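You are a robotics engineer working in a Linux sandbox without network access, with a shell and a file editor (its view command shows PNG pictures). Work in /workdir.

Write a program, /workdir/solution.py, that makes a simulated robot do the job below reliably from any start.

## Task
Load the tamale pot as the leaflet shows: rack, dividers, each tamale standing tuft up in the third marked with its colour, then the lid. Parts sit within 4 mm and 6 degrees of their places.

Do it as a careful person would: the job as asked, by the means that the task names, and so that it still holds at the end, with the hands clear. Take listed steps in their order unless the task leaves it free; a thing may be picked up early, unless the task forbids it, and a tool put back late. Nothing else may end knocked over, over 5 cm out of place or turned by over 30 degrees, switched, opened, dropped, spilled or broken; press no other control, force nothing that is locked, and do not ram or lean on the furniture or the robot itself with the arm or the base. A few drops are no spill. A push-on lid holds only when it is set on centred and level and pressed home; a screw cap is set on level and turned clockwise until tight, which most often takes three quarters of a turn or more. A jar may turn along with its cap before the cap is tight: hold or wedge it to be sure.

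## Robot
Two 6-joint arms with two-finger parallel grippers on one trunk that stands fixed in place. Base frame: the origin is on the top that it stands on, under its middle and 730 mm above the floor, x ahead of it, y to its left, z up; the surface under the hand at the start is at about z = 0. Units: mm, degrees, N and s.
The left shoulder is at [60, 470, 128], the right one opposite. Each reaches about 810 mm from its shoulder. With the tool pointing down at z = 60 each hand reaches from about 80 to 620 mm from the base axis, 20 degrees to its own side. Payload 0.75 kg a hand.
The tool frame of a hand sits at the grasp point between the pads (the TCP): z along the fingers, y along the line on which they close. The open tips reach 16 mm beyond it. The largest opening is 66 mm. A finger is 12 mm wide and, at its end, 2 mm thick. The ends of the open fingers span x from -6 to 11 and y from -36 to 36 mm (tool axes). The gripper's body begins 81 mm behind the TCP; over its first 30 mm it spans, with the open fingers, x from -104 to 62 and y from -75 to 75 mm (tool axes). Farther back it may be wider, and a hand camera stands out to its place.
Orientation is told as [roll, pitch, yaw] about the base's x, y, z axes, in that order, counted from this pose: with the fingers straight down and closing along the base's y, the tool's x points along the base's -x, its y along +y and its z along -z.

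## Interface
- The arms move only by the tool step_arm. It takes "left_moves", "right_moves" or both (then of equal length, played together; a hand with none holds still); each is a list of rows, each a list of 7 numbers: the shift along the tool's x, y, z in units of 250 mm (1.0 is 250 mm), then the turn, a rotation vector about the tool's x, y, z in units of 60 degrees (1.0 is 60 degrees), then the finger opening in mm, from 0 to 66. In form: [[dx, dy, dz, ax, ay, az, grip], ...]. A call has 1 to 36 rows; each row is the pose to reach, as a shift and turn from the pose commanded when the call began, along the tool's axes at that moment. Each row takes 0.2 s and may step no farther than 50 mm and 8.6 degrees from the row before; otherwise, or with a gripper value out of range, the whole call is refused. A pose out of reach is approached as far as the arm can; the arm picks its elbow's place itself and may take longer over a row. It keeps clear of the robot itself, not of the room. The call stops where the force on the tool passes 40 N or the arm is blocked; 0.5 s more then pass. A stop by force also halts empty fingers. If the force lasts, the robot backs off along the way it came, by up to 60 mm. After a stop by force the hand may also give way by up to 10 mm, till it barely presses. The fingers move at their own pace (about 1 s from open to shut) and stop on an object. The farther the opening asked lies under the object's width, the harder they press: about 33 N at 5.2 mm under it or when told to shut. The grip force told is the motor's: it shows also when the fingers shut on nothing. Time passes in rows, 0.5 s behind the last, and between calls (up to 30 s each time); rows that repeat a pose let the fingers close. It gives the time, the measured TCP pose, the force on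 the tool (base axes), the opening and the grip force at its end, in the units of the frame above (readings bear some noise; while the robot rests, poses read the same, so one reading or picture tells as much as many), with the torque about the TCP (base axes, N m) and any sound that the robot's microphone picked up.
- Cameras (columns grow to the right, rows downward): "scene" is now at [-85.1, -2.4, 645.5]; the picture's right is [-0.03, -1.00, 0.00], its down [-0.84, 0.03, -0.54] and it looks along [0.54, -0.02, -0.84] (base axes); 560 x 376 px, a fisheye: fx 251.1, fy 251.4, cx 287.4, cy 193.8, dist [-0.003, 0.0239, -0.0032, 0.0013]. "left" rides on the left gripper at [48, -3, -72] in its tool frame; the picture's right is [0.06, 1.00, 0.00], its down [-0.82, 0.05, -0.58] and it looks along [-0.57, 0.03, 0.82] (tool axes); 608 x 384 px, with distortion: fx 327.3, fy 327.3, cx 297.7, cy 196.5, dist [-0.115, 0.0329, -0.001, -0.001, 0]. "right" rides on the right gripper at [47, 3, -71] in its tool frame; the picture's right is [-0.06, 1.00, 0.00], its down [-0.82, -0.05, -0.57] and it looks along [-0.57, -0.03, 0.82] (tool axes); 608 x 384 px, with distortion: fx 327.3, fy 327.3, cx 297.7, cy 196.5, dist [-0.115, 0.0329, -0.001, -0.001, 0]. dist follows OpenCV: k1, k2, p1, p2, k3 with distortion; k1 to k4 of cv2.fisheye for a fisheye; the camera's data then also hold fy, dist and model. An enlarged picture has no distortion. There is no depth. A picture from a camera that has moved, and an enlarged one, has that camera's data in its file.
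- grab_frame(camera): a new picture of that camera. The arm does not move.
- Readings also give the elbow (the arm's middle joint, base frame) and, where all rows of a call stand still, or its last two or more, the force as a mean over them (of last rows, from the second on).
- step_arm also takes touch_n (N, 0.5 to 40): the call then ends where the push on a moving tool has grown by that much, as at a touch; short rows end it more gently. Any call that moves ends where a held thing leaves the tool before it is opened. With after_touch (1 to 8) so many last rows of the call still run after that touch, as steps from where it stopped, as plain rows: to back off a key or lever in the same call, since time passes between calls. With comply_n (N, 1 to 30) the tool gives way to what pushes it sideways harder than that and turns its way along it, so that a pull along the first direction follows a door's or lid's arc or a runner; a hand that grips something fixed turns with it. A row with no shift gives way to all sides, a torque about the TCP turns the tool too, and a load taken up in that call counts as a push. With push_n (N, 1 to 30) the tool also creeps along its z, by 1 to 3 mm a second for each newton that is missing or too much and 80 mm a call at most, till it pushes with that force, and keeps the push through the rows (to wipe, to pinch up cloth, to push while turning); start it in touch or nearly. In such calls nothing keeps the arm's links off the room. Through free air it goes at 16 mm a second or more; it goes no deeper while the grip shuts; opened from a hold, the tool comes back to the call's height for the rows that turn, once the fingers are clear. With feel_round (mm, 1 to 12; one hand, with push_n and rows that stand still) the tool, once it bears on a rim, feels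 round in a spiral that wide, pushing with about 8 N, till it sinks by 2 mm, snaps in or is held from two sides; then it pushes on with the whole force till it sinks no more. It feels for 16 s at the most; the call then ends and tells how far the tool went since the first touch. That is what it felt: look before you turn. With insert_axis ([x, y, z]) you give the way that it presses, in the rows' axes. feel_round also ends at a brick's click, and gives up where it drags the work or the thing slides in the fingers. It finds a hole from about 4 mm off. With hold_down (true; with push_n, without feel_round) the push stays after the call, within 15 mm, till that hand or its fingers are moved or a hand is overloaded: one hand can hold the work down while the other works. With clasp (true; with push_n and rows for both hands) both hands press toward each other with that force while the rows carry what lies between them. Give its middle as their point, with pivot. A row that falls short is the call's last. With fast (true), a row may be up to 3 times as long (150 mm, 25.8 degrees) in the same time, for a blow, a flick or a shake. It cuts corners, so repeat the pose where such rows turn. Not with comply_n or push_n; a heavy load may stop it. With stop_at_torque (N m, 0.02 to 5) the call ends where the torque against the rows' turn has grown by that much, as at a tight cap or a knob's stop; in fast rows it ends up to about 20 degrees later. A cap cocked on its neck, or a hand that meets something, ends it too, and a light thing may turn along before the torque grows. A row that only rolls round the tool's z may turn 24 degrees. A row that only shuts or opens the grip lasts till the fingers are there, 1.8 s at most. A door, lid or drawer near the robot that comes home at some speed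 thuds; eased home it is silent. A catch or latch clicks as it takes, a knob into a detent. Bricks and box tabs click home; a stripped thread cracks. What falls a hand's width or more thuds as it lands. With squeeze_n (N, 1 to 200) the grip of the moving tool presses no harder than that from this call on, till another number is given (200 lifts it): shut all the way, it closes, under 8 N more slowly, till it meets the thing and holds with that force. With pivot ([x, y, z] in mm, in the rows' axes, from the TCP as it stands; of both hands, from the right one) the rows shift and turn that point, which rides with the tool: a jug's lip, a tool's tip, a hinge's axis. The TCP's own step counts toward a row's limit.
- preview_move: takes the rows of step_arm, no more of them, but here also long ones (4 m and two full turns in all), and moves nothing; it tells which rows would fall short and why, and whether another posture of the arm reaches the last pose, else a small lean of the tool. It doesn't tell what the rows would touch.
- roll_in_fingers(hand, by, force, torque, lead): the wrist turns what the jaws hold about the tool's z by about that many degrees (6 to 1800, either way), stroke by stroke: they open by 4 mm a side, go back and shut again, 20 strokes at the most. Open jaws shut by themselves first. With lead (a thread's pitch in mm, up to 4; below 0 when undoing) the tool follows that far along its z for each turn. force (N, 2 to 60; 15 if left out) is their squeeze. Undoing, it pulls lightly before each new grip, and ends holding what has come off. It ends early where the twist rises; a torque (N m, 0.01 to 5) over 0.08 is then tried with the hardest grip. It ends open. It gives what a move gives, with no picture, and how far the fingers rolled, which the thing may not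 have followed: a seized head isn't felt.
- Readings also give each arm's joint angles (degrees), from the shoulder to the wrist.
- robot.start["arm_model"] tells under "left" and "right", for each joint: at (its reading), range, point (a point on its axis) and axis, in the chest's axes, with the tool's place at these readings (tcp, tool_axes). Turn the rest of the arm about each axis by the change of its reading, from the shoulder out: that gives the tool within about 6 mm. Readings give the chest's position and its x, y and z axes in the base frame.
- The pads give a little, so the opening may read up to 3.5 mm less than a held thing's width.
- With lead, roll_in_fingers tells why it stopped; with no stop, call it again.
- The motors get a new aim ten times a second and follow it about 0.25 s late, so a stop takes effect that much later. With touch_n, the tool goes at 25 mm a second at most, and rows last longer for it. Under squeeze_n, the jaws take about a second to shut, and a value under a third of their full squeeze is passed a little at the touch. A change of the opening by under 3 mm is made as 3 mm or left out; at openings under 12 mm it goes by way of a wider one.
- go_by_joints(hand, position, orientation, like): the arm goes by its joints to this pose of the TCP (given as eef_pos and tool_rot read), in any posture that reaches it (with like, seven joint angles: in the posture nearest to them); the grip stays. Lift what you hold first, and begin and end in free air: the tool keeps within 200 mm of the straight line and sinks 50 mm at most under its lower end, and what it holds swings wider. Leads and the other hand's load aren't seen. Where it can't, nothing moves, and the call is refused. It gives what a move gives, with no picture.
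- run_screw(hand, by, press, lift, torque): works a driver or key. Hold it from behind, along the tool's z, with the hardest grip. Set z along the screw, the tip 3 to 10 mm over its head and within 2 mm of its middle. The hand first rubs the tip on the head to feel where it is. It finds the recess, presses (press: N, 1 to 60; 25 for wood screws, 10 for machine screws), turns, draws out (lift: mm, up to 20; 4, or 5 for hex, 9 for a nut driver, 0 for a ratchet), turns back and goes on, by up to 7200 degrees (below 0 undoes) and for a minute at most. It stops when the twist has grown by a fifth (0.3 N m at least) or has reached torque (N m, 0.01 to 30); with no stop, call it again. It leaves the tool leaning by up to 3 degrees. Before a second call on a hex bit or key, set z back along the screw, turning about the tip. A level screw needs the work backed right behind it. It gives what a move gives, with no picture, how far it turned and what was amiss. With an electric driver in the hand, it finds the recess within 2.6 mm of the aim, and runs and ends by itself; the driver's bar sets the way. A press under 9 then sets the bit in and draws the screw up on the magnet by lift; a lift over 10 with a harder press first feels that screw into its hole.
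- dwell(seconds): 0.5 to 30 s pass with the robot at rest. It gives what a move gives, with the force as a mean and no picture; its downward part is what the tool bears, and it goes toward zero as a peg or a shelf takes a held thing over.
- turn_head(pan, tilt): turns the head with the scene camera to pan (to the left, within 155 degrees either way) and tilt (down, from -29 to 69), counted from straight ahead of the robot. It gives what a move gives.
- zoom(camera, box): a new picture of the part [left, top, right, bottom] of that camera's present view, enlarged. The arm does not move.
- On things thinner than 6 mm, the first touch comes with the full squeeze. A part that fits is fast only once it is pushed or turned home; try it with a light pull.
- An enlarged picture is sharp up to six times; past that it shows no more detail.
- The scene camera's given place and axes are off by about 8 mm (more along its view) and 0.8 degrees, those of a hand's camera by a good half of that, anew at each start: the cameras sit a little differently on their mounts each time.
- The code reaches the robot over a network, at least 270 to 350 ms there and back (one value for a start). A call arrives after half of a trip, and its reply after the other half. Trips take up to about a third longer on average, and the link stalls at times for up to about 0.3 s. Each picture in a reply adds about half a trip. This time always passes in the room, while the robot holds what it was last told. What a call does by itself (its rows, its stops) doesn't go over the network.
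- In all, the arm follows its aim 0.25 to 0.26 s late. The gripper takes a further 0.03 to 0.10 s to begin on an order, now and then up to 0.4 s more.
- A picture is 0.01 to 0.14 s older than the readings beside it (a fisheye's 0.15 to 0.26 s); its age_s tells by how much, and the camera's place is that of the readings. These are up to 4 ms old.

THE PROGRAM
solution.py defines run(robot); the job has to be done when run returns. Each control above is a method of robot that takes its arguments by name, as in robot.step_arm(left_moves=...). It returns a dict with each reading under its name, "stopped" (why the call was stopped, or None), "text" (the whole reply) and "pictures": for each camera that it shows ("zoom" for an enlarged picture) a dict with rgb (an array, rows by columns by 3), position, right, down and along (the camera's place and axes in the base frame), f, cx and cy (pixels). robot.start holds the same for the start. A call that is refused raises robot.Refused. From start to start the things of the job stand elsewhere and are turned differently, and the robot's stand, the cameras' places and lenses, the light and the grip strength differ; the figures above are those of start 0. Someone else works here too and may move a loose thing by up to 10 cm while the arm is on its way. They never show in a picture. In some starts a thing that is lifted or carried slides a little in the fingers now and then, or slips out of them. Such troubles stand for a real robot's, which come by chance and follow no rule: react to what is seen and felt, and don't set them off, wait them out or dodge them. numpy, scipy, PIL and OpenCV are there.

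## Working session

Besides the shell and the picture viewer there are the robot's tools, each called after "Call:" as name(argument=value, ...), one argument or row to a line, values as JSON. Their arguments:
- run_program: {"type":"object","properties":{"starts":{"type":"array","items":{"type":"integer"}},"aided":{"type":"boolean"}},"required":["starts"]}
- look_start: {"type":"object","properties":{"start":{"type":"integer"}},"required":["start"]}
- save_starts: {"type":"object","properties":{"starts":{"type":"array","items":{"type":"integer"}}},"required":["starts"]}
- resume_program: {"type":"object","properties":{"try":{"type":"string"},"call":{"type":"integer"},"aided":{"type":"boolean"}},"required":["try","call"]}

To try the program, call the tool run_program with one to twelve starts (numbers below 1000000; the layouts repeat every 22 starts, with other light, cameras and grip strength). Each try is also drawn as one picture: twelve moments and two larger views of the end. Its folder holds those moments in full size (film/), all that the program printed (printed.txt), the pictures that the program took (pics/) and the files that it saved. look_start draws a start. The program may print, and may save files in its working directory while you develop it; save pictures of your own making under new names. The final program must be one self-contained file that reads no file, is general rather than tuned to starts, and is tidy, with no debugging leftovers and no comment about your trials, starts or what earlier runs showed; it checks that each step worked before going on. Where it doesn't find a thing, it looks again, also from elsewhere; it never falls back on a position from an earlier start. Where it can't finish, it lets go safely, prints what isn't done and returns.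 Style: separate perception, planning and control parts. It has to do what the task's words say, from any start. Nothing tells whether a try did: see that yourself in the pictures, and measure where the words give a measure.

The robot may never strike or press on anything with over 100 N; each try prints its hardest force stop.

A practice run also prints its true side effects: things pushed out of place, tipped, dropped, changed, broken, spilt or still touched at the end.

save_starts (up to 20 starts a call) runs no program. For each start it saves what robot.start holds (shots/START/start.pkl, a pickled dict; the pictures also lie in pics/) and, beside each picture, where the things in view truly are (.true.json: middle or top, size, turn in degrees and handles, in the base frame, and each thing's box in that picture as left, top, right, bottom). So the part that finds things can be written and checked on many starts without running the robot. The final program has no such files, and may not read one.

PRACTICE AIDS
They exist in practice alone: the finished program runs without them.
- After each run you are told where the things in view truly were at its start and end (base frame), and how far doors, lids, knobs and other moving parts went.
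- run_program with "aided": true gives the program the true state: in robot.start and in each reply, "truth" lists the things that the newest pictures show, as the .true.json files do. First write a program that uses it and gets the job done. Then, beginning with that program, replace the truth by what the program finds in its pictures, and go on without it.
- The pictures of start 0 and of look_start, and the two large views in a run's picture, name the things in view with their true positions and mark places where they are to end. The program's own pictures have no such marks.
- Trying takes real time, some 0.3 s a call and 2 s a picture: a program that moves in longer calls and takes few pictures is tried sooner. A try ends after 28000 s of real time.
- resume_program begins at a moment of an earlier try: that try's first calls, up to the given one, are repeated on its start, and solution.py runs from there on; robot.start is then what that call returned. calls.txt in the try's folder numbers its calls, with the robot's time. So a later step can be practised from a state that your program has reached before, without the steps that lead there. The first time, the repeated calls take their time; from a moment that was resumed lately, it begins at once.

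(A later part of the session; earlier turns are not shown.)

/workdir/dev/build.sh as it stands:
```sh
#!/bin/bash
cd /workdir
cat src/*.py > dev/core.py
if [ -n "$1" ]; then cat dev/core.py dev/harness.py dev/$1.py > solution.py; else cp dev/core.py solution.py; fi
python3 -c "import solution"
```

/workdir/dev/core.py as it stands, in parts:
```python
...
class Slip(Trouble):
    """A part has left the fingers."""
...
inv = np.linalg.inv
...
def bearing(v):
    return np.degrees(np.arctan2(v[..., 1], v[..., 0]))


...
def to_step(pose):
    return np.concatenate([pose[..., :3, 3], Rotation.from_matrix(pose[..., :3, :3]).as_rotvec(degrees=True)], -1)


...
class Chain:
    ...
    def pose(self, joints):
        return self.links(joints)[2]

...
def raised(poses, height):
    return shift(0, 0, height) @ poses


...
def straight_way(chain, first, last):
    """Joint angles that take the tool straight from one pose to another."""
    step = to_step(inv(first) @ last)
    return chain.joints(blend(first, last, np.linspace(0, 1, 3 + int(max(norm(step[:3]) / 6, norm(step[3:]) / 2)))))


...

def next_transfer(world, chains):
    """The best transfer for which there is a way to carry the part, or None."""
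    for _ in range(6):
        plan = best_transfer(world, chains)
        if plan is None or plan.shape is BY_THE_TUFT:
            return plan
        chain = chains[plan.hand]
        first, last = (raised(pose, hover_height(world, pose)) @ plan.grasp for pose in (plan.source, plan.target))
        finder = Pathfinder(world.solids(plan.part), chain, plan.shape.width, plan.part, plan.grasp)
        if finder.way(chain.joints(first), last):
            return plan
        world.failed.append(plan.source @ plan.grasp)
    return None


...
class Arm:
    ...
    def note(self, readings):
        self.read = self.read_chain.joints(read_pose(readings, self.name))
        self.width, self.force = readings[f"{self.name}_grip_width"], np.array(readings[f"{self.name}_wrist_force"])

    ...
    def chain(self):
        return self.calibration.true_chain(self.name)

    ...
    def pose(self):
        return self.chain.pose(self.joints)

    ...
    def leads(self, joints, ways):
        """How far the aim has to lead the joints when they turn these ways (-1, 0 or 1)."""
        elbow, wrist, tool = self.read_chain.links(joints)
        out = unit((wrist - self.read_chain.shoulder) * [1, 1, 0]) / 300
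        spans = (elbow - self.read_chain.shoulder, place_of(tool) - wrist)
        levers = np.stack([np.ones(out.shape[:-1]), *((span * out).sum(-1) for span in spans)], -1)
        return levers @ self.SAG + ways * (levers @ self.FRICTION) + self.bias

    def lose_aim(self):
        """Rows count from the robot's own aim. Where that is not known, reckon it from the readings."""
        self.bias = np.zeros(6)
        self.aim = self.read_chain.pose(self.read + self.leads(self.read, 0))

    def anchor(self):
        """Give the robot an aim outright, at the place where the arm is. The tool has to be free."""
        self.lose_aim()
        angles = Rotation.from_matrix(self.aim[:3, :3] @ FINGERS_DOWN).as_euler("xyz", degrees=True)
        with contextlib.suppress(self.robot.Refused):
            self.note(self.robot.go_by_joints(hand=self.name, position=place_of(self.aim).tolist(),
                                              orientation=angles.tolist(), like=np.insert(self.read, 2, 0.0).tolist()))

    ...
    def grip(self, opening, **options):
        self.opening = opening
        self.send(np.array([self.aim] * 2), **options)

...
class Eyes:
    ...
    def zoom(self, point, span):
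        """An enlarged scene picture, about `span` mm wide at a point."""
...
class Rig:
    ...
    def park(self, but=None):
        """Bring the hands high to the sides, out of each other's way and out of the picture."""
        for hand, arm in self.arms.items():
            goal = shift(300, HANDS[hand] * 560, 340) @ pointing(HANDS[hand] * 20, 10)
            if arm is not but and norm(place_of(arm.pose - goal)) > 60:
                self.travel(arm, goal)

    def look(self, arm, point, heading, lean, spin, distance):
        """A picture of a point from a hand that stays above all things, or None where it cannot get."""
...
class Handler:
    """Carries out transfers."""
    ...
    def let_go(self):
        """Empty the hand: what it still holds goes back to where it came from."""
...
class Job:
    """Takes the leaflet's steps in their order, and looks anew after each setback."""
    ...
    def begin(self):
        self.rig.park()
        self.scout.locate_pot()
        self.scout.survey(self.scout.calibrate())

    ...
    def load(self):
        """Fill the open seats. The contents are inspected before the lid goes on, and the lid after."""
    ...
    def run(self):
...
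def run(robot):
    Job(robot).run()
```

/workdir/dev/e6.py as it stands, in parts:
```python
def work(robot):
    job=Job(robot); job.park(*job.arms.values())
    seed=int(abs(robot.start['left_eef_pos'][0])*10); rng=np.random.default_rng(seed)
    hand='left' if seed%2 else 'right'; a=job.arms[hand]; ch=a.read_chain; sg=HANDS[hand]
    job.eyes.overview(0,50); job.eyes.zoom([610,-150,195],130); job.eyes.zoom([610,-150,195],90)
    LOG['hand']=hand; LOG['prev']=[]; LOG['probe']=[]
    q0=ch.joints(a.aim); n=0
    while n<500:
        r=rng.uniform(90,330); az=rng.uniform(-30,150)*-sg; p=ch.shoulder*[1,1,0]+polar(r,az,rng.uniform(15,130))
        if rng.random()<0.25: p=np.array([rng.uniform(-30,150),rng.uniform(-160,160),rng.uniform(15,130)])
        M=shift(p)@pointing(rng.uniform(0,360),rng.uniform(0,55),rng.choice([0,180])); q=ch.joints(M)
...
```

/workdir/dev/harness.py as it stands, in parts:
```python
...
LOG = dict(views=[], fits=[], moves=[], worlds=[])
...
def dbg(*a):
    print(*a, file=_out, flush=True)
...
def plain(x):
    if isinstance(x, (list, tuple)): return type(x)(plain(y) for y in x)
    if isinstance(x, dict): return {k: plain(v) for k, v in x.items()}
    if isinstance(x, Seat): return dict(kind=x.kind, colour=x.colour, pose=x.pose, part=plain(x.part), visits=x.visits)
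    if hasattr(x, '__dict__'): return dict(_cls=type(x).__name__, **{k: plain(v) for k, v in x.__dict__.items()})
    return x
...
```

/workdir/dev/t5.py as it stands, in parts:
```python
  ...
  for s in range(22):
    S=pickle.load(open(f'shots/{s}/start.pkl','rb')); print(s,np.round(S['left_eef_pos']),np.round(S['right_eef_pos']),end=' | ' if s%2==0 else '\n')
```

```bash
cd /workdir; cat dev/harness.py; cat src/26_parts.py
```

```text
# ---- development harness (not part of the final program) ----
import pickle, time, traceback, os, sys, builtins
LOG = dict(views=[], fits=[], moves=[], worlds=[])
np.set_printoptions(suppress=True, linewidth=220, precision=1)
_out = None
def dbg(*a):
    print(*a, file=_out, flush=True)
class Spy:
    def __init__(self, robot):
        self._r = robot; self.start = robot.start; self.Refused = robot.Refused; self.truth = []; self.n = 0; self.clock = 0; self.last = robot.start
    def __getattr__(self, name):
        f = getattr(self._r, name)
        def call(**kw):
            self.n += 1
            try: r = f(**kw)
            except self.Refused as e:
                dbg('   [call %d %s refused: %s]' % (self.n, name, str(e)[:200])); raise
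            if 'clock' in r: self.clock = r['clock']; self.last = r
            if r.get('pictures'):
                self.truth = r.get('truth') or []
                for k, p in r['pictures'].items():
                    q = dict(p); ok, q['rgb'] = cv2.imencode('.jpg', p['rgb'][..., ::-1], [cv2.IMWRITE_JPEG_QUALITY, 95, cv2.IMWRITE_JPEG_SAMPLING_FACTOR, cv2.IMWRITE_JPEG_SAMPLING_FACTOR_444])
                    LOG['views'].append(dict(n=self.n, camera=kw.get('camera'), kind=k, pic=q, truth=r.get('truth'), width={h: self.last[h + '_grip_width'] for h in ('left', 'right')}))
            if r.get('stopped'): dbg('   [call %d stopped: %s]' % (self.n, r['stopped']))
            for line in r['text'].split('\n'):
                if any(w in line for w in ('sound', 'heard', 'microphone', 'short')): dbg('   [call %d: %s]' % (self.n, line[:200]))
            return r
        return call
POT_TRUE = upright([332, -2, 9], 0)
MID = dict(rack=54, divider=49, tamale=50, lid=21.5)
def vs_truth(rig, spy, part, pose):
    Q = POT_TRUE @ inv(rig.calibration.pot) @ pose; c = apply(Q, [0, 0, MID[part.kind]])
    T = [t for t in spy.truth if t['name'].endswith(part.kind) and (part.colour or '') in t['name']]
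    if not T: return 'at %s no truth' % c
    t = min(T, key=lambda t: norm(c - t['centre']))
    yaw = '' if part.kind in ('tamale', 'lid') else ' dyaw %.1f' % wrap(yaw_of(Q) - t['yaw'] - (90 if part.kind == 'rack' else 0), 120 if part.kind == 'rack' else 180)
    return 'true %s err %s tilt %.1f/%s%s' % (np.array(t['centre']), c - t['centre'], tilt_of(Q), t['tilt'], yaw)
def wrap_method(cls, name, after=None, before=None):
    f = getattr(cls, name)
    def g(self, *a, **k):
        if before: before(self, *a, **k)
        r = f(self, *a, **k)
        if after: after(self, r, *a, **k)
        return r
    setattr(cls, name, g)
def plain(x):
    if isinstance(x, (list, tuple)): return type(x)(plain(y) for y in x)
    if isinstance(x, dict): return {k: plain(v) for k, v in x.items()}
    if isinstance(x, Seat): return dict(kind=x.kind, colour=x.colour, pose=x.pose, part=plain(x.part), visits=x.visits)
    if hasattr(x, '__dict__'): return dict(_cls=type(x).__name__, **{k: plain(v) for k, v in x.__dict__.items()})
    return x
_run = run
def run(robot):
    global _out, fit_part, fit_pose, fit_pot
    _out = open('debug.txt', 'w'); spy = Spy(robot); LOG['start'] = {k: v for k, v in robot.start.items() if k != 'pictures'}
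    J = []; LAST = []
    def at(): return '#%d %.0fs' % (spy.n, spy.clock)
    wrap_method(Rig, '__init__', lambda self, r, *a: J.append(self))
    def placed(self, view, *a):
        if not hasattr(view, 'index'): view.index = len(LOG['views']) - 1
        LOG['views'][view.index]['pose'] = view.pose
    wrap_method(Eyes, 'placed', placed)
    def hand(self, view, arm, *a): LOG['views'][view.index]['hidden'] = cv2.imencode('.png', view.hidden)[1]; LOG['views'][view.index]['tool'] = arm.pose
    wrap_method(Eyes, 'without', hand)
    old, old_pose, old_pot = fit_part, fit_pose, fit_pot
    def fit_pose(*a):
        LAST.append(old_pose(*a)); return LAST[-1]
    def fit_pot(views, guess, *a):
        f = old_pot(views, guess, *a)
        if sys._getframe(1).f_code.co_name != 'sight_pot': dbg(at(), '  pot v%d %d %.2f' % (views[0].index, f.support, f.share), to_step(inv(J[0].calibration.pot) @ f.pose)[[0, 1, 5]])
        return f
    def fit_part(views, part, guesses, spread, rough, screens):
        LAST.clear(); used = []
        def gs():
            for g in guesses: used.append(g); yield g
        pose = old(views, part, gs(), spread, rough, screens); m = shift(0, 0, MID[part.kind])
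        if not used: dbg(at(), '  no guesses for', part.name); return pose
        guess = used[0]
        f = next((f for f in LAST if f.pose is pose), None) or max(LAST, key=lambda f: f.support * f.share)
        caller = sys._getframe(1).f_code.co_name
        if caller == 'measure_load': caller += str(len(views))
        LOG['fits'].append(dict(n=spy.n, views=[v.index for v in views], kind=part.kind, colour=part.colour, guess=guess, spread=spread, rough=rough, pose=f.pose, ok=pose is not None, share=f.share, support=f.support,
                                pot=J[0].calibration.pot, caller=caller, screens=[(s.pose.astype(np.float32), s.low, s.high, s.halves, s.outer, s.inner) for s in screens]))
        dbg(at(), '  fit%d' % (len(LOG['fits']) - 1), caller, part.name, '%s%d %.2f x%d' % ('' if pose is not None else 'NONE ', f.support, f.share, len(used)), 'd', to_step(inv(guess @ m) @ f.pose @ m), vs_truth(J[0], spy, part, f.pose))
        return pose
    def surveyed(self, r, *a, **k):
        LOG['cal'] = plain(self.calibration); LOG['worlds'].append((spy.n, plain(self.world))); F = POT_TRUE @ inv(self.calibration.pot)
        dbg(at(), 'SURVEY', '; '.join('%s %s%s' % (p.name, np.round(apply(F @ p.pose, p.middle)).astype(int), ' lies' if tilt_of(p.pose) > 20 else '') for p in self.world.loose), 'MISSING', {s.name for s in self.world.seats if self.world.missing(s.name)} or '-')
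    wrap_method(Scout, 'survey', surveyed)
    wrap_method(Scout, 'inspect', lambda self, r: dbg(at(), 'INSPECTED', ''.join('x' if s.part else '.' for s in self.world.seats), [p.name for p in self.world.loose if self.world.in_pot(p.pose)]))
    wrap_method(Handler, 'transfer', None, lambda self, plan: dbg(at(), 'TAKE', plan.part.name, plan.hand, 'PULL' if plan.shape is BY_THE_TUFT else '', 'cost %.1f lean %.0f' % (plan.cost, 180 - tilt_of(plan.grasp)), np.round(place_of(plan.source)), '->', np.round(place_of(plan.target))))
    wrap_method(Handler, 'has_slid', lambda self, r, arm: dbg(at(), '  slid?', r, 'v%d %d %.2f' % (len(LOG['views']) - 1, LAST[-1].support, LAST[-1].share), vs_truth(J[0], spy, arm.part, arm.held_pose)))
    wrap_method(Handler, 'lower', lambda self, r, *a: r or dbg(at(), 'RETRY'))
    wrap_method(Arm, 'grip', lambda self, r, *a, **k: dbg(at(), '  grip', '%.0f' % a[0], k, 'width', self.width, 'force', spy.last[self.name + '_grasp_force']))
    wrap_method(Arm, 'straight', lambda self, r, goal, *a, **k: dbg(at(), '    straight z %.0f' % goal[2, 3], 'miss', place_of(self.pose - goal), to_step(self.pose @ inv(goal))[3:], 'w', self.width, 'F', self.force))
    wrap_method(Arm, 'follow', lambda self, r, path, speed, free=True: LOG['moves'].append(dict(n=spy.n, hand=self.name, path=(path - self.chain.offsets)[[0, max(len(path) - 2, 0), -1]], aim=self.read_chain.joints(self.aim), read=self.read, bias=self.bias.copy(), free=free, load=self.part and self.part.kind, force=self.force)))
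    wrap_method(Rig, 'travel', lambda self, r, arm, goal, *a, **k: dbg(at(), '    travel', arm.name, np.round(place_of(goal)), 'miss', place_of(arm.pose - goal), 'w', arm.width))
    real = builtins.print
    def echo(*a, **k):
        if 'file' not in k: real(at(), '!!', *a, file=_out, flush=True)
        real(*a, **k)
    globals()['print'] = echo
    try:
        (work if 'work' in globals() else _run)(spy)
    except Exception:
        dbg(traceback.format_exc()); real(traceback.format_exc()[-600:])
    finally:
        dbg(at(), 'end')
        with open('log.pkl', 'wb') as f: pickle.dump(LOG, f)
# ======================================================================================
# Perception: the rack, the dividers and the lid
# ======================================================================================

HOLES = np.concatenate([polar(radius, third + 60 + HOLE_SPAN / count * (np.arange(count) - (count - 1) / 2), HOLE_LEVEL)
                        for third in THIRDS for radius, count in HOLE_RINGS])


def greyness(view):
    red, _, blue = np.moveaxis(view.log, -1, 0)
    return ramp(view.hsv[1], 0.42, 0.3) * ramp(red - blue, -0.14, -0.06) * ramp(view.hsv[2], 35, 60)


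def hole_layer(view, plan):
    """How much darker than its surroundings each cell of the rack's deck is."""
    bright = plan.lay(view, view.log[..., 1].copy(), HOLE_LEVEL)
    disc = cv2.getStructuringElement(cv2.MORPH_ELLIPSE, (2 * int(4.5 / plan.cell) + 1,) * 2)
    dark = np.minimum(cv2.morphologyEx(bright, cv2.MORPH_BLACKHAT, disc), 0.5)
    return smooth(dark, 1.4 / plan.cell) - smooth(dark, 3.5 / plan.cell)


def find_rack(view, guess, radius, yaws):
    """Search for the rack's pattern of holes, in the plane of its deck. Gives a score and a rough pose."""
    plan = Plan(guess, radius + RACK_RADIUS, 1.0)
    layer = smooth(hole_layer(view, plan), 1.0)
    found = [(*plan.best(plan.gather(layer, apply(turn("z", yaw), HOLES)), radius), yaw) for yaw in yaws]
    score, pose, yaw = max(found, key=lambda entry: entry[0])
    return score, pose @ turn("z", yaw)


def fit_rack(views, guess, spread, rough):
    """The rack's pose from the middles of its holes."""

    def match(view, pose, reach):
        plan = Plan(pose, RACK_RADIUS, 0.5)
        layer, radius = hole_layer(view, plan), min(reach / view.scale(place_of(pose)) + 0.5, 6.0)
        offsets = grid(*[np.arange(-6, 6.1, 0.25)] * 2, [0])
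        near = HOLES[:, None] + offsets[norm(offsets) <= radius]
        values = sample(layer, (near[..., 1::-1] - plan.axis[0]) / plan.cell)
        found = near[np.arange(len(HOLES)), values.argmax(1)]
        keep = (values.max(1) > 0.05) & (norm(found - HOLES) < radius - 0.3)
        pixels = view.project(apply(pose, found))
        seen = view.shows(pixels, 6) & view.sees(apply(pose, HOLES + 4 * UP))
        for way in np.eye(2):
            yield Matches(view, HOLES, pixels, np.tile(way, (len(HOLES), 1)), seen.sum()).only(keep & seen)

    return fit_pose(views, match, guess, spread, (0, 0, RACK_DECK), rough)


def find_lid(view, guess, radius):
    """Search for a grey disc with a dark knob. Gives a score and a rough pose."""
    plan, angles = Plan(guess, radius + LID_RADIUS, 2.0), np.arange(0, 360, 6)
    grey, bright = greyness(view), view.log[..., 1].copy()
    disc = np.mean([plan.gather(plan.lay(view, grey, height), polar(ring, angles))
                    for ring, height in ((45, 17), (65, 13), (85, 10))], 0)
    knob = plan.lay(view, bright, (KNOB_LOW + LID_HEIGHT) / 2)
    around = plan.gather(knob, polar(34.0, angles)) - plan.gather(knob, polar(*grid([4, 8, 12], angles).T))
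    return plan.best(disc * ramp(around, 0.2, 1.2), radius)


def fit_lid(views, guess, spread, rough):
    """The lid's pose from its rim and the outline of its knob."""

    def match(view, pose, reach):
        near = bearing(place_of(inv(pose) @ view.pose))
        for (radius, height), angles, image in (
                (LID_RIM, np.arange(0, 360, 5.0), view.log),
                (KNOB_TOP, near + np.arange(110, 251, 10.0), -view.log[..., 1]),
                (KNOB_FOOT, near + np.r_[-90:-39:10.0, 40:91:10.0], -view.log[..., 1])):
            yield match_edges(view, pose, image, polar(radius, angles, height), polar(1.0, angles + 90),
                              polar(1.0, angles), reach, 0.04, image.ndim == 2)

    return fit_pose(views, match, guess, spread, (0, 0, KNOB_LOW), rough)


def divider_edges(lowest):
    """The top, the two ends and the foot of a divider: points, the direction along, the direction out."""
    half, ahead = DIVIDER_LENGTH / 2, np.array([1.0, 0, 0])
    across, heights = np.linspace(-half + 5, half - 5, 18), np.linspace(lowest + 6, DIVIDER_HEIGHT - 5, 18)
    return [(grid(across, [0], [DIVIDER_HEIGHT]), ahead, UP), (grid([-half], [0], heights), UP, -ahead),
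            (grid([half], [0], heights), UP, ahead), (grid(across, [0], [0]), ahead, -UP)]


def find_dividers(view, board, near, radius):
    """Dividers that stand upright along the board's short side, each as (score, rough pose)."""
    plan = Plan(upright(place_of(near), yaw_of(board)), radius, 2.0)
    places = plan.points[beyond_board(board, plan.points) < -20]
    poses = upright(places[view.shows(view.project(places + DIVIDER_HEIGHT * UP))], yaw_of(board))
    slopes = np.concatenate([cv2.Sobel(smooth(view.log, 1.0), -1, *way, scale=1 / 8) for way in ((1, 0), (0, 1))], -1)
    scores = np.ones(len(poses))
    for points, _, _ in divider_edges(STAND_HEIGHT)[:3]:
        pixels = view.project(apply(poses, points))
        way = unit(pixels[:, -1] - pixels[:, 0])[:, None, None]
        down, right = sample(slopes[..., 3:].copy(), pixels), sample(slopes[..., :3].copy(), pixels)
        across = norm(down * way[..., 0] - right * way[..., 1])
        lengthwise = norm(right * way[..., 0] + down * way[..., 1])
        scores = scores * ramp(across - 1.5 * lengthwise, 0.005, 0.05).mean(-1)
        poses, scores = poses[scores > 0.1], scores[scores > 0.1]
    face = grid(np.linspace(-34, 34, 8), [0], np.linspace(30, 90, 7))
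    scores, found = np.cbrt(scores) * (0.6 + 0.4 * ramp(evidence(view, greyness(view), poses, face), 0.03, 0.2)), []
    while len(poses):
        found.append((scores.max(), poses[scores.argmax()]))
        apart = (np.abs(apply(inv(found[-1][1]), place_of(poses))[:, :2]) > (DIVIDER_LENGTH, 30)).any(-1)
        poses, scores = poses[apart], scores[apart]
    return found


def fit_divider(views, guess, spread, rough):
    """A divider's pose from its edges."""

    def match(view, pose, reach):
        eye = place_of(inv(pose) @ view.pose)
        face = np.array([0, DIVIDER_THICKNESS / 2 * np.sign(eye[1]), 0])
        for points, along, outward in divider_edges(0):
            if (eye - points[0]) @ outward > 0:
                yield match_edges(view, pose, view.log, points - face, along, outward, reach, 0.03, False, 2 * face)
            elif abs(eye[1]) > 25:
                yield match_edges(view, pose, view.log, points + face, along, outward, reach, 0.02, False)

    return fit_pose(views, match, guess, spread, (0, 0, DIVIDER_HEIGHT - 15), rough)


def near_seat(view, kind, place):
    """Poses from which to seek a part that should be at a place in the pot but may sit askew."""
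    if kind == "lid":
        score, pose = find_lid(view, shift(0, 0, LID_SKIRT / 2) @ place, 90)
        return [place, pose] if score > 0.6 else []
    if kind == "rack":
        return [place, *ranked([find_rack(view, shift(0, 0, height) @ place, 20, np.arange(0, 120, 3))
                                for height in (0, RAIL_HEIGHT - RACK_DECK, POT_HEIGHT - RACK_DECK)], 0.03)]
    if kind == "divider":
        return shift(0, 0, np.arange(0, 91, 10)) @ place
    return [place, *(place @ turn("z", angle) @ shift(radius, 0, 0) @ turn("y", tilt)
                     for radius, tilt in ((8, 0), (0, 10), (0, 20)) for angle in range(0, 360, 60))]


# The least number and share of matches with which a part counts as seen, and the share that leaves no doubt.
SEEN = {"rack": (20, 0.5, 0.62), "divider": (8, 0.5, 0.7), "tamale": (15, 0.38, 0.5), "lid": (20, 0.5, 0.7)}


def fitter(part):
    return {"rack": fit_rack, "divider": fit_divider, "lid": fit_lid,
            "tamale": partial(fit_tamale, colour=part.colour)}[part.kind]


def fit_part(views, part, guesses, spread, rough, screens):
    """The pose near one of the guesses that the pictures bear out best, or None.

    `screens` are solids that may hide the part. The first guess is the likeliest.
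    """
    (support, share, certain), found = SEEN[part.kind], []
    for view in views:
        view.screens = screens
    for index, guess in enumerate(guesses):
        fit = fitter(part)(views, guess, spread, rough)
        if fit.share >= share and fit.support >= support:
            if index == 0 and fit.share > certain:
                return fit.pose
            found.append((fit.support * fit.share * (1 if index else 1.5), fit.pose))
    return next(iter(ranked(found, 0)), None)
```

```bash
cd /workdir; ls -t dev | head -40; cat dev/none.py; grep -H "left the tool" runs/*/debug.txt | wc -l; for f in runs/*/debug.txt; do awk -v f=$f '/TAKE/{t=$0} /straight z|travel/{s=$0} /left the tool|has slipped/{ if (t!=last) {print f, "|", substr(t,1,90), "|", substr($0,1,50), "|", substr(s,1,50)}; last=t}' $f; done | sed 's/runs.//; s/.debug.txt//' | cut -c1-230
```

```text
core.py
prelid.py
p2.py
p1.py
judge.py
t49.py
l2.py
e10.py
st.py
harness.py
t48.py
t47.py
t46.py
t45.py
t44.py
t43.py
t42.py
t41.py
t40.py
t39.py
t38.py
ctx.sh
t37.py
ed.py
t36.py
t35.py
t34.py
t33.py
e9.py
t32.py
e8.py
sf.py
t31.py
t30.py
t29.py
t28.py
t27.py
e7.py
t26.py
t25.py

37
019_start8 | #272 423s TAKE pink tamale right  cost 4.1 lean 15 [ 168. -319.    9.] -> [289.  -2.  38.] |    [call 283 stopped: stopped in row 6 (right hand | #281 439s     straight z 141 miss [-0.5  0.5  0.2]
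021_start22 | #381 601s TAKE green tamale right  cost 4.1 lean 45 [ 309. -416.   20.] -> [ 450. -480.    |    [call 390 stopped: stopped in row 5 (right hand | #388 615s     straight z 20 miss [ 0.7 -0.9 -0.1] 
021_start23 | #414 612s TAKE pink tamale right  cost 5.1 lean 45 [ 370. -428.   16.] -> [ 450. -480.     |    [call 423 stopped: stopped in row 5 (right hand | #421 623s     straight z 19 miss [ 0.4 -0.6 -0.3] 
021_start25 | #168 249s TAKE divider right  cost 3.3 lean 5 [ 449. -178.    9.] -> [313. -48.  38.] |    [call 177 stopped: stopped in row 6 (right hand | #175 260s     straight z 103 miss [-0.3  1.1  0.7]
022_start22 | #457 718s TAKE green tamale right PULL cost 13.7 lean 90 [ 125. -337.   20.] -> [  75. -25 |    [call 467 stopped: stopped in row 9 (right hand | #466 746s     straight z 39 miss [0.2 0.1 1.2] [ 0
022_start44 | #389 581s TAKE green tamale right  cost 4.1 lean 45 [ 309. -417.   20.] -> [ 430. -480.    |    [call 400 stopped: stopped in row 6 (right hand | #398 600s     straight z 55 miss [-1.3 -0.5  0.3] 
022_start56 | #492 737s TAKE lid left  cost 4.5 lean 15 [419. 286.  11.] -> [334.  -5. 144.] |    [call 503 stopped: stopped in row 6 (left hand) | #501 756s     straight z 51 miss [0.1 0.4 0. ] [0.
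022_start59 | #165 246s TAKE divider right  cost 3.3 lean 5 [ 448. -172.    9.] -> [310. -43.  38.] |    [call 176 stopped: stopped in row 6 (right hand | #174 261s     straight z 139 miss [-0.9  0.1 -1.9]
023_start67 | #238 372s TAKE pink tamale right  cost 5.7 lean 30 [ 255. -339.   10.] -> [283.  32.  38.] |    [call 250 stopped: stopped in row 7 (right hand | #248 389s     straight z 141 miss [-0.6  1.  -2.1]
024_start68 | #179 283s TAKE divider right  cost 3.4 lean 5 [ 446. -169.    9.] -> [311. -43.  37.] |    [call 188 stopped: stopped in row 6 (right hand | #186 295s     straight z 104 miss [-0.4  0.4 -0.7]
024_start70 | #411 617s TAKE pink tamale right  cost 4.3 lean 45 [ 135. -191.   19.] -> [ 430. -460.     |    [call 421 stopped: stopped in row 5 (right hand | #419 631s     straight z 21 miss [ 0.8  1.2 -0.5] 
024_start70 | #508 785s TAKE lid left  cost 4.5 lean 15 [420. 289.  10.] -> [334.  -2. 144.] |    [call 521 stopped: stopped in row 7 (left hand) | #519 807s     straight z 90 miss [-1.9  1.  -0.4] 
024_start73 | #324 491s TAKE red tamale right  cost 8.4 lean 30 [ 348. -194.    9.] -> [393.  26.  38.] |    [call 335 stopped: stopped in row 7 (right hand | #333 506s     straight z 145 miss [ 0.3 -0.5 -1.2]
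025_start81 | #76 108s TAKE rack left  cost 3.3 lean 20 [252. 210.   9.] -> [335.  -5.  12.] |    [call 87 stopped: stopped in row 5 (left hand): | #85 144s     straight z 146 miss [-0.6  1.  -1.8] 
025_start81 | #295 454s TAKE red tamale left  cost 5.8 lean 35 [469.  86.   9.] -> [396.  22.  37.] |    [call 306 stopped: stopped in row 6 (left hand) | #304 471s     straight z 110 miss [-0.6 -0.3 -0.2]
025_start88 | #438 676s TAKE green tamale right PULL cost 12.8 lean 90 [ 126. -338.   20.] -> [ 143. -23 |    [call 448 stopped: stopped in row 9 (right hand | #447 716s     straight z 36 miss [-0.  -0.8  1. ] 
025_start89 | #76 107s TAKE rack left  cost 3.2 lean 20 [249. 209.  10.] -> [332.  -6.  12.] |    [call 85 stopped: stopped in row 5 (left hand): | #83 139s     straight z 113 miss [ 0.1 -0.5 -1. ] 
025_start95 | #598 867s TAKE pink tamale left  cost 5.8 lean 50 [313. 197.  29.] -> [230. 280.   9.] |    [call 608 stopped: stopped in row 5 (left hand) | #606 879s     straight z 32 miss [ 0.9 -0.6  1.1] 
027_start117 | #164 253s TAKE divider right  cost 3.5 lean 5 [ 447. -169.    9.] -> [309. -39.  38.] |    [call 175 stopped: stopped in row 6 (right hand | #173 268s     straight z 138 miss [-0.7  0.6 -0.2]
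```

```bash
cd /workdir; cat src/10_geom.py src/20_view.py
```

```text
# ======================================================================================
# Geometry
# ======================================================================================

inv = np.linalg.inv
FINGERS_DOWN = np.diag([-1.0, 1.0, -1.0])
UP = np.array([0.0, 0.0, 1.0])


def norm(v):
    return np.linalg.norm(v, axis=-1)


def unit(v):
    return v / np.maximum(norm(v), 1e-9)[..., None]


def wrap(angle, period=360.0):
    return (angle + period / 2) % period - period / 2


def polar(radius, angle, z=0.0):
    a = np.radians(angle)
    return np.stack(np.broadcast_arrays(radius * np.cos(a), radius * np.sin(a), z), axis=-1)


def bearing(v):
    return np.degrees(np.arctan2(v[..., 1], v[..., 0]))


def grid(*axes):
    """All combinations of the given values, one to a row."""
    return np.stack(np.meshgrid(*axes, indexing="ij"), axis=-1).reshape(-1, len(axes)).astype(float)


def shift(x, y=None, z=None):
    offset = np.asarray(x, float) if y is None else np.stack(np.broadcast_arrays(x, y, z), axis=-1)
    pose = np.tile(np.eye(4), offset.shape[:-1] + (1, 1))
    pose[..., :3, 3] = offset
    return pose


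def turn(axis, angle):
    a = np.radians(np.asarray(angle, float))
    i, j = {"x": (1, 2), "y": (2, 0), "z": (0, 1)}[axis]
    pose = np.tile(np.eye(4), a.shape + (1, 1))
    pose[..., i, i] = pose[..., j, j] = np.cos(a)
    pose[..., j, i] = np.sin(a)
    pose[..., i, j] = -np.sin(a)
    return pose


def make_pose(rotation, position=(0, 0, 0)):
    pose = shift(position)
    pose[..., :3, :3] = rotation
    return pose


def upright(position, yaw=0.0):
    return shift(position) @ turn("z", yaw)


def pointing(heading, lean, spin=0.0):
    """Tool orientation: fingers down, their tips swung by `lean` towards `heading`."""
    return turn("z", heading) @ turn("y", -np.asarray(lean)) @ turn("z", spin) @ make_pose(FINGERS_DOWN)


def from_step(step):
    """The pose of a shift and a rotation vector."""
    return make_pose(Rotation.from_rotvec(step[..., 3:], degrees=True).as_matrix(), step[..., :3])


def to_step(pose):
    return np.concatenate([pose[..., :3, 3], Rotation.from_matrix(pose[..., :3, :3]).as_rotvec(degrees=True)], -1)


def apply(pose, points):
    return np.asarray(points, float) @ np.swapaxes(pose[..., :3, :3], -1, -2) + (
        pose[..., None, :3, 3] if pose.ndim > 2 else pose[:3, 3])


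def place_of(pose):
    return pose[..., :3, 3]


def yaw_of(pose):
    return bearing(pose[..., :3, 0])


def tilt_of(pose):
    return np.degrees(np.arccos(np.clip(pose[..., 2, 2], -1, 1)))


def blend(first, last, shares):
    """Poses on the straight way from one pose to another."""
    return first @ from_step(np.outer(shares, to_step(inv(first) @ last)))


@dataclass
class Solid:
    """A box with two half widths, or a tube with an outer and an inner radius, between two heights."""
    pose: np.ndarray
    low: float
    high: float
    halves: tuple = None
    outer: float = None
    inner: float = -np.inf

    @cached_property
    def bounds(self):
        x, y = self.halves or (self.outer, self.outer)
        corners = apply(self.pose, grid([-x, x], [-y, y], [self.low, self.high]))
        return corners.min(0), corners.max(0)

    def distance(self, points):
        x, y, z = apply(inv(self.pose), points).T
        sides = np.abs([x, y]).T - self.halves if self.halves else \
            np.maximum(np.hypot(x, y) - self.outer, self.inner - np.hypot(x, y))
        excess = np.column_stack([sides, np.maximum(z - self.high, self.low - z)])
        return norm(np.maximum(excess, 0)) + np.minimum(excess.max(-1), 0)


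def clearance(solids, middles, radii, far=30.0):
    """For each row of spheres, its distance from the nearest solid, told up to `far`."""
    low, high = (middles - radii[:, None]).min(1) - far, (middles + radii[:, None]).max(1) + far
    gaps = np.full(len(middles), far)
    for solid in solids:
        near = (low < solid.bounds[1]).all(-1) & (high > solid.bounds[0]).all(-1)
        if near.any():
            distances = solid.distance(middles[near].reshape(-1, 3)).reshape(-1, len(radii)) - radii
            gaps[near] = np.minimum(gaps[near], distances.min(-1))
    return gaps


class Chain:
    """Kinematics of one arm. Joints: waist, shoulder, elbow, forearm roll, wrist, tool roll."""

    USED = [0, 1, 3, 4, 5, 6]

    def __init__(self, model, chest):
        at, points, axes, self.limits = (np.array(model[key], float)[self.USED]
                                         for key in ("at", "point", "axis", "range"))
        shoulder, elbow, wrist, tcp = points[1], points[2], points[4], np.array(model["tcp"])
        self.shoulder = self.read_shoulder = shoulder + chest
        self.offsets = np.zeros(6)
        self.upper, self.fore, self.tool = norm(elbow - shoulder), norm(wrist - elbow), norm(tcp - wrist)
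        self.signs = np.sign([axes[0][2], 1, 1, axes[3] @ (wrist - elbow), 1, axes[5] @ (tcp - wrist)])
        ahead = polar(1.0, self.signs[0] * at[0])
        self.crook = np.degrees(np.arctan2((elbow - shoulder) @ ahead, (elbow - shoulder)[2])) - at[1]
        self.flange = np.eye(4)
        roll = bearing(self.pose(at)[:3, :3].T @ model["tool_axes"][0])
        self.flange = turn("z", 90 * round(roll / 90))

    def corrected(self, offsets, displacement):
        """The true arm, whose joints and shoulder differ from their readings by so much."""
        chain = copy.copy(self)
        chain.offsets, chain.shoulder = offsets, self.shoulder + displacement
        chain.limits = self.limits + offsets[:, None]
        return chain

    def as_read(self, joints):
        """The tool pose that the robot tells at these true joint angles."""
        return shift(self.read_shoulder - self.shoulder) @ self.pose(joints - self.offsets)

    def links(self, joints):
        """The elbow's place, the wrist's place and the tool's pose."""
        q = np.moveaxis(joints * self.signs, -1, 0)
        waist = turn("z", q[0])
        forearm = waist @ turn("y", q[1] + q[2])
        elbow = self.shoulder + self.upper * (waist @ turn("y", q[1] + self.crook))[..., :3, 2]
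        wrist = elbow + self.fore * forearm[..., :3, 2]
        tool = forearm @ turn("z", q[3]) @ turn("y", q[4]) @ turn("z", q[5]) @ self.flange
        tool[..., :3, 3] = wrist + self.tool * tool[..., :3, 2]
        return elbow, wrist, tool

    def pose(self, joints):
        return self.links(joints)[2]

    def joints(self, pose):
        """The elbow-up joint angles for a tool pose; out of reach, the arm is stretched."""
        span = place_of(pose) - self.tool * pose[..., :3, 2] - self.shoulder
        length, waist = norm(span), bearing(span)

        def corner(a, b, opposite):
            return np.degrees(np.arccos(np.clip((a * a + b * b - opposite ** 2) / (2 * a * b), -1, 1)))

        upper = np.degrees(np.arccos(span[..., 2] / length)) - corner(self.upper, length, self.fore)
        fore = upper + 180 - corner(self.upper, self.fore, length)
        rest = turn("y", -fore) @ turn("z", -waist) @ pose @ self.flange.T
        roll, spin = bearing(rest[..., :3, 2]), bearing(rest[..., 2, :3] * [-1, 1, 1])
        shoulder = upper - self.crook
        return np.stack([waist, shoulder, fore - shoulder, roll, tilt_of(rest), spin], -1) * self.signs

    def slack(self, joints):
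        """Degrees left to the nearest joint limit, to a stretched elbow or to a straight wrist."""
        to_limit = np.minimum(joints - self.limits[:, 0], self.limits[:, 1] - joints).min(-1) - 5
        return np.minimum(to_limit, np.minimum(joints[..., 2] - self.crook - 22, joints[..., 4] - 15))


# ======================================================================================
# Perception: pictures, and fitting a model to them
# ======================================================================================

# Ranges of hue and of saturation, each as: begins, is full from, is full to, ends.
DYES = {"pink": ((-40, -30, -4, 3), (0.3, 0.45, 0.85, 1.1)),
        "red": ((-4, 2, 14, 20), (0.5, 0.68, 1.0, 1.1)),
        "green": ((70, 82, 135, 150), (0.25, 0.45, 1.0, 1.1))}
HUSKS = {"pink": ((2, 10, 25, 31), (0.12, 0.25, 0.6, 0.72)),
         "red": ((16, 21, 30, 35), (0.5, 0.62, 0.9, 1.1)),
         "green": ((42, 49, 75, 90), (0.25, 0.42, 0.85, 1.1))}
STRAW = ((26, 33, 56, 66), (0.15, 0.25, 0.65, 0.8))
WOOD = ((20, 27, 46, 54), (0.2, 0.32, 0.75, 0.9))


def told_pose(picture):
    axes = np.column_stack([picture["right"], picture["down"], picture["along"]])
    return make_pose(Rotation.from_matrix(axes).as_matrix(), picture["position"])


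recent = lru_cache(maxsize=4)    # images derived from a picture are large, so only the latest are kept


class View:
    """A picture with its lens and the pose of its camera (x right, y down, z ahead)."""

    def __init__(self, camera, picture):
        self.camera, self.pose, self.told = camera, told_pose(picture), told_pose(picture)
        self.rgb = picture["rgb"]
        self.size = np.array(self.rgb.shape[1::-1])
        self.focal = np.array([picture["f"], picture.get("fy", picture["f"])])
        self.centre = np.array([picture["cx"], picture["cy"]])
        self.lens, self.dist = picture.get("model"), picture.get("dist")
        self.hidden, self.screens = np.zeros(self.rgb.shape[:2], np.uint8), []

    def hide(self, points):
        """Leave out what lies behind the outline of some points."""
        outline = cv2.convexHull(self.project(points).round().astype(np.int32))
        cv2.fillConvexPoly(self.hidden, outline, 1)
        cv2.polylines(self.hidden, [outline], True, 1, 9)

    def paint(self, image, middles, radii, value):
        """Fill the outlines of spheres in an image of this picture's size."""
        for middle, radius in zip(middles, radii):
            size = int(min(radius * self.scale(middle), 1e3))
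            cv2.circle(image, self.project(middle).round().astype(int), size, value, -1)

    @property
    @recent
    def hsv(self):
        return cv2.split(cv2.cvtColor(smooth(np.float32(self.rgb), 0.7) + 1, cv2.COLOR_RGB2HSV))

    @property
    @recent
    def log(self):
        return np.log(smooth(np.float32(self.rgb), 0.6) + 12)

    @lru_cache(maxsize=8)
    def tinted(self, hues, saturations):
        """How well every pixel fits a range of hues and one of saturations, both with soft ends."""
        hue, saturation, value = self.hsv
        hue = hue - np.float32(360) * (hue > hues[0] + 360)
        return within(hue, *hues) * within(saturation, *saturations) * ramp(value, 10, 22)

    def dye(self, colour):
        """How well every pixel fits a pot mark or a tamale's band."""
        return self.tinted(*DYES[colour])

    def project(self, points):
        """Pixels of points in the base frame; far off the picture for what lies behind the camera."""
        x, y, z = np.moveaxis((points - place_of(self.pose)) @ self.pose[:3, :3], -1, 0)
        if self.lens == "fisheye":
            r = np.hypot(x, y) + 1e-9
            angle = np.arctan2(r, z)
            scale = angle * np.polyval([*self.dist[::-1], 1], angle ** 2) / r
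            x, y = x * scale, y * scale
        else:
            x, y = x / np.maximum(z, 1e-3), y / np.maximum(z, 1e-3)
            if self.lens is not None:
                k1, k2, p1, p2, k3 = self.dist
                r2 = np.minimum(x * x + y * y, 4.0)
                scale = np.polyval([k3, k2, k1, 1], r2)
                x, y = (x * scale + 2 * p1 * x * y + p2 * (r2 + 2 * x * x),
                        y * scale + 2 * p2 * x * y + p1 * (r2 + 2 * y * y))
        return np.clip(np.stack([x, y], -1) * self.focal + self.centre, -1e4, 1e4)

    def shows(self, pixels, border=1):
        return ((pixels >= border) & (pixels <= self.size - 1 - border)).all(-1) & (sample(self.hidden, pixels) == 0)

    def sees(self, points):
        """Whether points lie in the picture and none of the screening solids stands before them."""
        seen = self.shows(self.project(points), 3)
        if self.screens and seen.any():
            steps = np.arange(2.0, min(norm(points - place_of(self.pose)).min(), 130.0), 3.0)
            rays = points[seen, None] + steps[:, None] * self.towards(points[seen])[:, None]
            seen[seen] = clearance(self.screens, rays, np.zeros(len(steps)), 1.0) >= 1.0
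        return seen

    def towards(self, points):
        return unit(place_of(self.pose) - points)

    def scale(self, point):
        """Pixels to the millimetre at a point."""
        across = unit(np.cross(self.towards(point), self.pose[:3, 1]))
        return norm(self.project(point + across) - self.project(point))


def sample(image, pixels, outside=0.0):
    """Interpolated values of an image at an array of pixel positions."""
    flat = pixels.reshape(-1, 2).astype(np.float32)
    padded = np.resize(flat, (-(-max(len(flat), 1) // 1024), 1024, 2))
    values = cv2.remap(image, padded, None, cv2.INTER_LINEAR, borderValue=(outside,) * 4)
    return values.reshape(-1, *image.shape[2:])[:len(flat)].reshape(pixels.shape[:-1] + image.shape[2:])


def smooth(image, sigma):
    return cv2.GaussianBlur(image, (0, 0), sigma)


def ramp(value, low, high):
    return np.clip((value - low) / (high - low), 0, 1)


def within(value, begins, full_from, full_to, ends):
    return ramp(value, begins, full_from) * ramp(value, ends, full_to)


def evidence(view, image, poses, points):
    """For each pose, the mean of an image at the model's points."""
    return sample(image, view.project(apply(poses, points))).mean(-1)


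def ranked(found, least):
    """Of pairs of a score and a find, the finds that pass a least score, the best first."""
    return [find for score, find in sorted(found, key=lambda entry: -entry[0]) if score > least]


class Plan:
    """A square in the xy plane of a frame, cut into cells, onto which pictures are laid for searching."""

    def __init__(self, frame, half, cell):
        self.frame, self.cell = frame, cell
        self.axis = cell * np.arange(-int(half / cell), int(half / cell) + 1)
        self.points = apply(frame, grid(self.axis, self.axis, [0])).reshape(len(self.axis), -1, 3)

    def lay(self, view, image, height=0.0):
        return sample(image, view.project(self.points + height * self.frame[:3, 2]))

    def gather(self, layer, offsets):
        """For each cell, the mean of a layer at the given offsets from it."""
        steps = np.round(offsets[:, :2] / self.cell).astype(int)
        half = np.abs(steps).max()
        kernel = np.zeros((2 * half + 1,) * 2, np.float32)
        np.add.at(kernel, tuple((steps + half).T), 1 / len(steps))
        return cv2.filter2D(layer.astype(np.float32), -1, kernel, borderType=cv2.BORDER_CONSTANT)

    def best(self, score, radius):
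        """The highest score within a radius of the middle, and the frame shifted to that cell."""
        score = np.where(np.hypot(self.axis[:, None], self.axis) <= radius, score, -np.inf)
        i, j = np.unravel_index(score.argmax(), score.shape)
        return score[i, j], self.frame @ shift(self.axis[i], self.axis[j], 0)


@dataclass
class Matches:
    """Model points, the pixels where they were seen, and the directions in which that was measured."""
    view: View
    points: np.ndarray
    pixels: np.ndarray
    normals: np.ndarray
    sought: int

    def only(self, keep):
        return Matches(self.view, self.points[keep], self.pixels[keep], self.normals[keep], self.sought)

    def misses(self, pose):
        return ((self.view.project(apply(pose, self.points)) - self.pixels) * self.normals).sum(-1)


def match_edges(view, pose, image, points, along, outward, reach, least, signed=True, twin=None):
    """Look across a model's edges for the place where the image falls off outwards.

    `along` and `outward` are directions at the points, `reach` is in pixels and `least` is the
    smallest slope that counts. Unless `signed`, a rise counts like a fall. `twin` is the way to a
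    second edge that runs close beside a straight one.
    """
    pixels, ahead, beyond = (view.project(apply(pose, points + d)) for d in (0, 0.3 * along, 0.3 * outward))
    normals = unit(ahead - pixels)[:, ::-1] * [1, -1]
    normals *= np.sign(((beyond - pixels) * normals).sum(-1))[:, None]
    steps = np.arange(-reach - 1, reach + 1.1, 0.5)
    profile = sample(image, pixels[:, None] + steps[:, None] * normals[:, None])
    slope = -ndimage.gaussian_filter1d(profile, 2.0, axis=1, order=1, mode="nearest") * 2
    if not signed:
        slope = norm(slope) if slope.ndim == 3 else np.abs(slope)
    if twin is not None:
        apart = ((view.project(apply(pose, points + twin)) - pixels) * normals).sum(-1).mean()
        slope = slope + 0.8 * ndimage.shift(slope, (0, -2 * apart), order=1, mode="nearest")
    at = (slope * (1 - 0.4 * (steps / steps[-1]) ** 2))[:, 1:-1].argmax(1) + 1
    before, top, after = (slope[np.arange(len(at)), at + k] for k in (-1, 0, 1))
    bend = np.minimum(before - 2 * top + after, -1e-6)
    offset = steps[at] + 0.25 * (before - after) / bend
    found = pixels + offset[:, None] * normals
    seen = view.sees(apply(pose, points))
    keep = (top > least) & (np.abs(offset - steps[at]) < 1) & view.shows(found, 3) & seen
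    return Matches(view, points, found, normals, seen.sum()).only(keep)


@dataclass
class Fit:
    """A fitted pose, how many matches support it, and their share of all that were sought."""
    pose: np.ndarray
    information: np.ndarray
    support: int = 0
    share: float = 0.0


def fit_pose(views, match, guess, spread, about, rough):
    """Fit a pose to pictures; `match(view, pose, reach)` gives a list of Matches.

    `spread` tells how far the guess may be off along its own axes and in turns about the model's
    point `about`. The search for matches begins `rough` mm wide and narrows down.
    """
    prior = np.diag(1 / np.array(spread, float) ** 2)
    before, after = guess @ shift(about), shift(-np.array(about))
    scales = [view.scale(place_of(before)) for view in views]
    step = np.zeros(6)
    for width in rough * np.array([1.0, 0.8, 0.55, 0.35, 0.2, 0.1]):
        pose, reaches = before @ from_step(step) @ after, [max(width * scale, 3.0) for scale in scales]
        found = [(m, reach) for view, reach in zip(views, reaches) for m in match(view, pose, reach)]
        sought, found = sum(m.sought for m, _ in found), [(m, reach) for m, reach in found if len(m.points)]
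        if not found:
            return Fit(guess, prior)
        widths = np.concatenate([np.full(len(m.points), reach) for m, reach in found])
        for narrowing in (1.0, 0.5, 0.3, 0.2):
            poses = before @ from_step(step + 0.01 * np.eye(7, 6, -1)) @ after
            misses = np.concatenate([m.misses(poses) for m, _ in found], axis=1)
            misses, slopes, tolerance = misses[0], (misses[1:] - misses[0]) / 0.01, narrowing * widths
            weighted = slopes / (1 + (misses / tolerance) ** 2) ** 1.5 / tolerance ** 2
            information = weighted @ slopes.T + prior
            step = step - np.linalg.solve(information, weighted @ misses + prior @ step)
    support = int((np.abs(misses) < 0.5 * widths).sum())
    return Fit(before @ from_step(step) @ after, information, support, support / sought)
```

```bash
cd /workdir; cat > dev/drop.py <<'E'

# ---- forced drop of a divider (development only) ----
STOP_AFTER_DROP = True
def work(spy):
    seed = int(abs(spy.start['right_eef_pos'][0]) * 10 + abs(spy.start['left_eef_pos'][0]) * 1000) 
    rng = np.random.default_rng(seed); which = int(rng.integers(3)); height = rng.uniform(15, 130)
    job = Job(spy); state = dict(done=False)
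    old_put = Handler.put_in
    def put_in(self, arm, plan):
        if plan.part.kind == 'divider' and not state['done'] and sum(s.kind == 'divider' and bool(s.part) for s in self.world.seats) == which:
            state['done'] = True; dbg('DROP', which, 'height', round(height))
            arm.anchor()
            path = straight_way(arm.chain, arm.pose, raised(arm.pose, height + 45))
            aims = arm.read_chain.pose(path - arm.chain.offsets + arm.leads(path - arm.chain.offsets, 0))
            count = max(3, int((height + 45) / 25)); idx = np.linspace(0, len(aims) - 1, count + 1).round().astype(int)[1:]
            rows = [[*s, 0 if i < count - 2 else 14] for i, s in enumerate((to_step(inv(arm.aim) @ aims[idx]) / np.repeat([250, 60], 3)).tolist())]
            arm.note(spy.step_arm(**{arm.name + '_moves': rows})); arm.lose_aim()
            part, arm.part = arm.part, None
            arm.grip(14); arm.grip(0); arm.part = part
            raise Slip('forced slip')
        return old_put(self, arm, plan)
    Handler.put_in = put_in
    if STOP_AFTER_DROP:
        job.begin()
        try: job.load()
        except Trouble as t: dbg('trouble', t)
        job.handler.let_go(); job.rig.park()
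        LOG['drop_views'] = []
        for v in [job.rig.eyes.zoom((420, -210, 20), 380)]: LOG['drop_views'].append(v.index)
        for t in spy.truth:
            if t['name'] == 'divider': dbg('TRUTH', t)
        arm = job.rig.arms['right']
        for point, swing, spin in (((430, -170, 20), -10, 0), ((430, -170, 20), 15, 50), ((430, -290, 20), -10, 0), ((430, -290, 20), 15, 50)):
            point = np.array(point, float)
            v = job.rig.look(arm, point, abs(bearing(point - arm.chain.shoulder)) + swing, 25, spin, 260)
            if v: LOG['drop_views'].append(v.index)
        LOG['worlds'].append((spy.n, plain(job.world)))
        job.rig.park()
        return
    old_next = globals()['next_transfer']
    class Enough(BaseException): pass
    def nt(world, chains):
        if all(s.part for s in world.seats[:4]): raise Enough()
        return old_next(world, chains)
    globals()['next_transfer'] = nt
    try: job.run()
    except Enough: print('DIVIDERS IN'); job.rig.park()
E
dev/build.sh drop; sed -n 1,30p src/80_scout.py
```

```text
# ======================================================================================
# The job: finding out how things stand
# ======================================================================================

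# Looks from a hand: heading, lean and spin of the tool, and the camera's distance.
MARK_LOOKS = ((60, 15, 0, 230), (60, 12, 65, 190), (60, 12, -65, 190), (85, 35, -20, 240), (35, 35, 20, 240),
              (60, 25, 0, 150), (60, 28, 100, 230), (60, 28, -100, 230))
INSIDE_LOOKS = ((60, 10, 75, 170), (60, 28, 0, 170), (60, 10, -75, 170))
TILES = grid([90, 290, 490], [-390, -130, 130, 390], [40])    # the middles of enlarged pictures of the table
BEHIND_POT = grid([140], [-50, 50], [30])                     # where the head's view is blocked
CORNERS = grid([520, 200], [-330, 330], [40])
# How far a part may be from where it is thought to be, along and about its own axes.
AT_REST = {"rack": [4, 4, 3, 2, 2, 2], "divider": [1.5, 3, 2, 1.5, 0.3, 1], "lid": [4, 4, 2.5, 1, 1, 0.1],
           "tamale": [4, 4, 2, 0.5, 0.5, 0.1], "lying": [2.5, 4, 4, 4, 1.5, 0.1]}
IN_HAND = {"rack": [3, 3, 3, 4, 4, 2], "divider": [4, 1.5, 4, 1.5, 4, 1], "lid": [3, 3, 3, 4, 4, 0.1],
           "tamale": [3, 3, 3, 4, 4, 0.1]}
IN_SEAT = {"rack": [3, 3, 3, 3, 3, 2], "divider": [2, 3, 3, 3, 3, 2], "lid": [3, 3, 3, 3, 3, 0.1],
           "tamale": [3, 3, 2, 3, 3, 0.1]}
SEATED = {"rack": 4.0, "divider": 4.0, "lid": 4.0, "tamale": 3.5}    # a part seen farther from its place is set anew


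class Scout:
    """Looks at the work place and keeps the knowledge of it up to date."""

    def __init__(self, rig):
        self.rig, self.world, self.eyes, self.calibration = rig, rig.world, rig.eyes, rig.calibration

    def locate_pot(self):
        world = self.world
        orders = [dict(zip(COLOURS, (180, 60 * side, -60 * side))) for side in (1, -1)]
```

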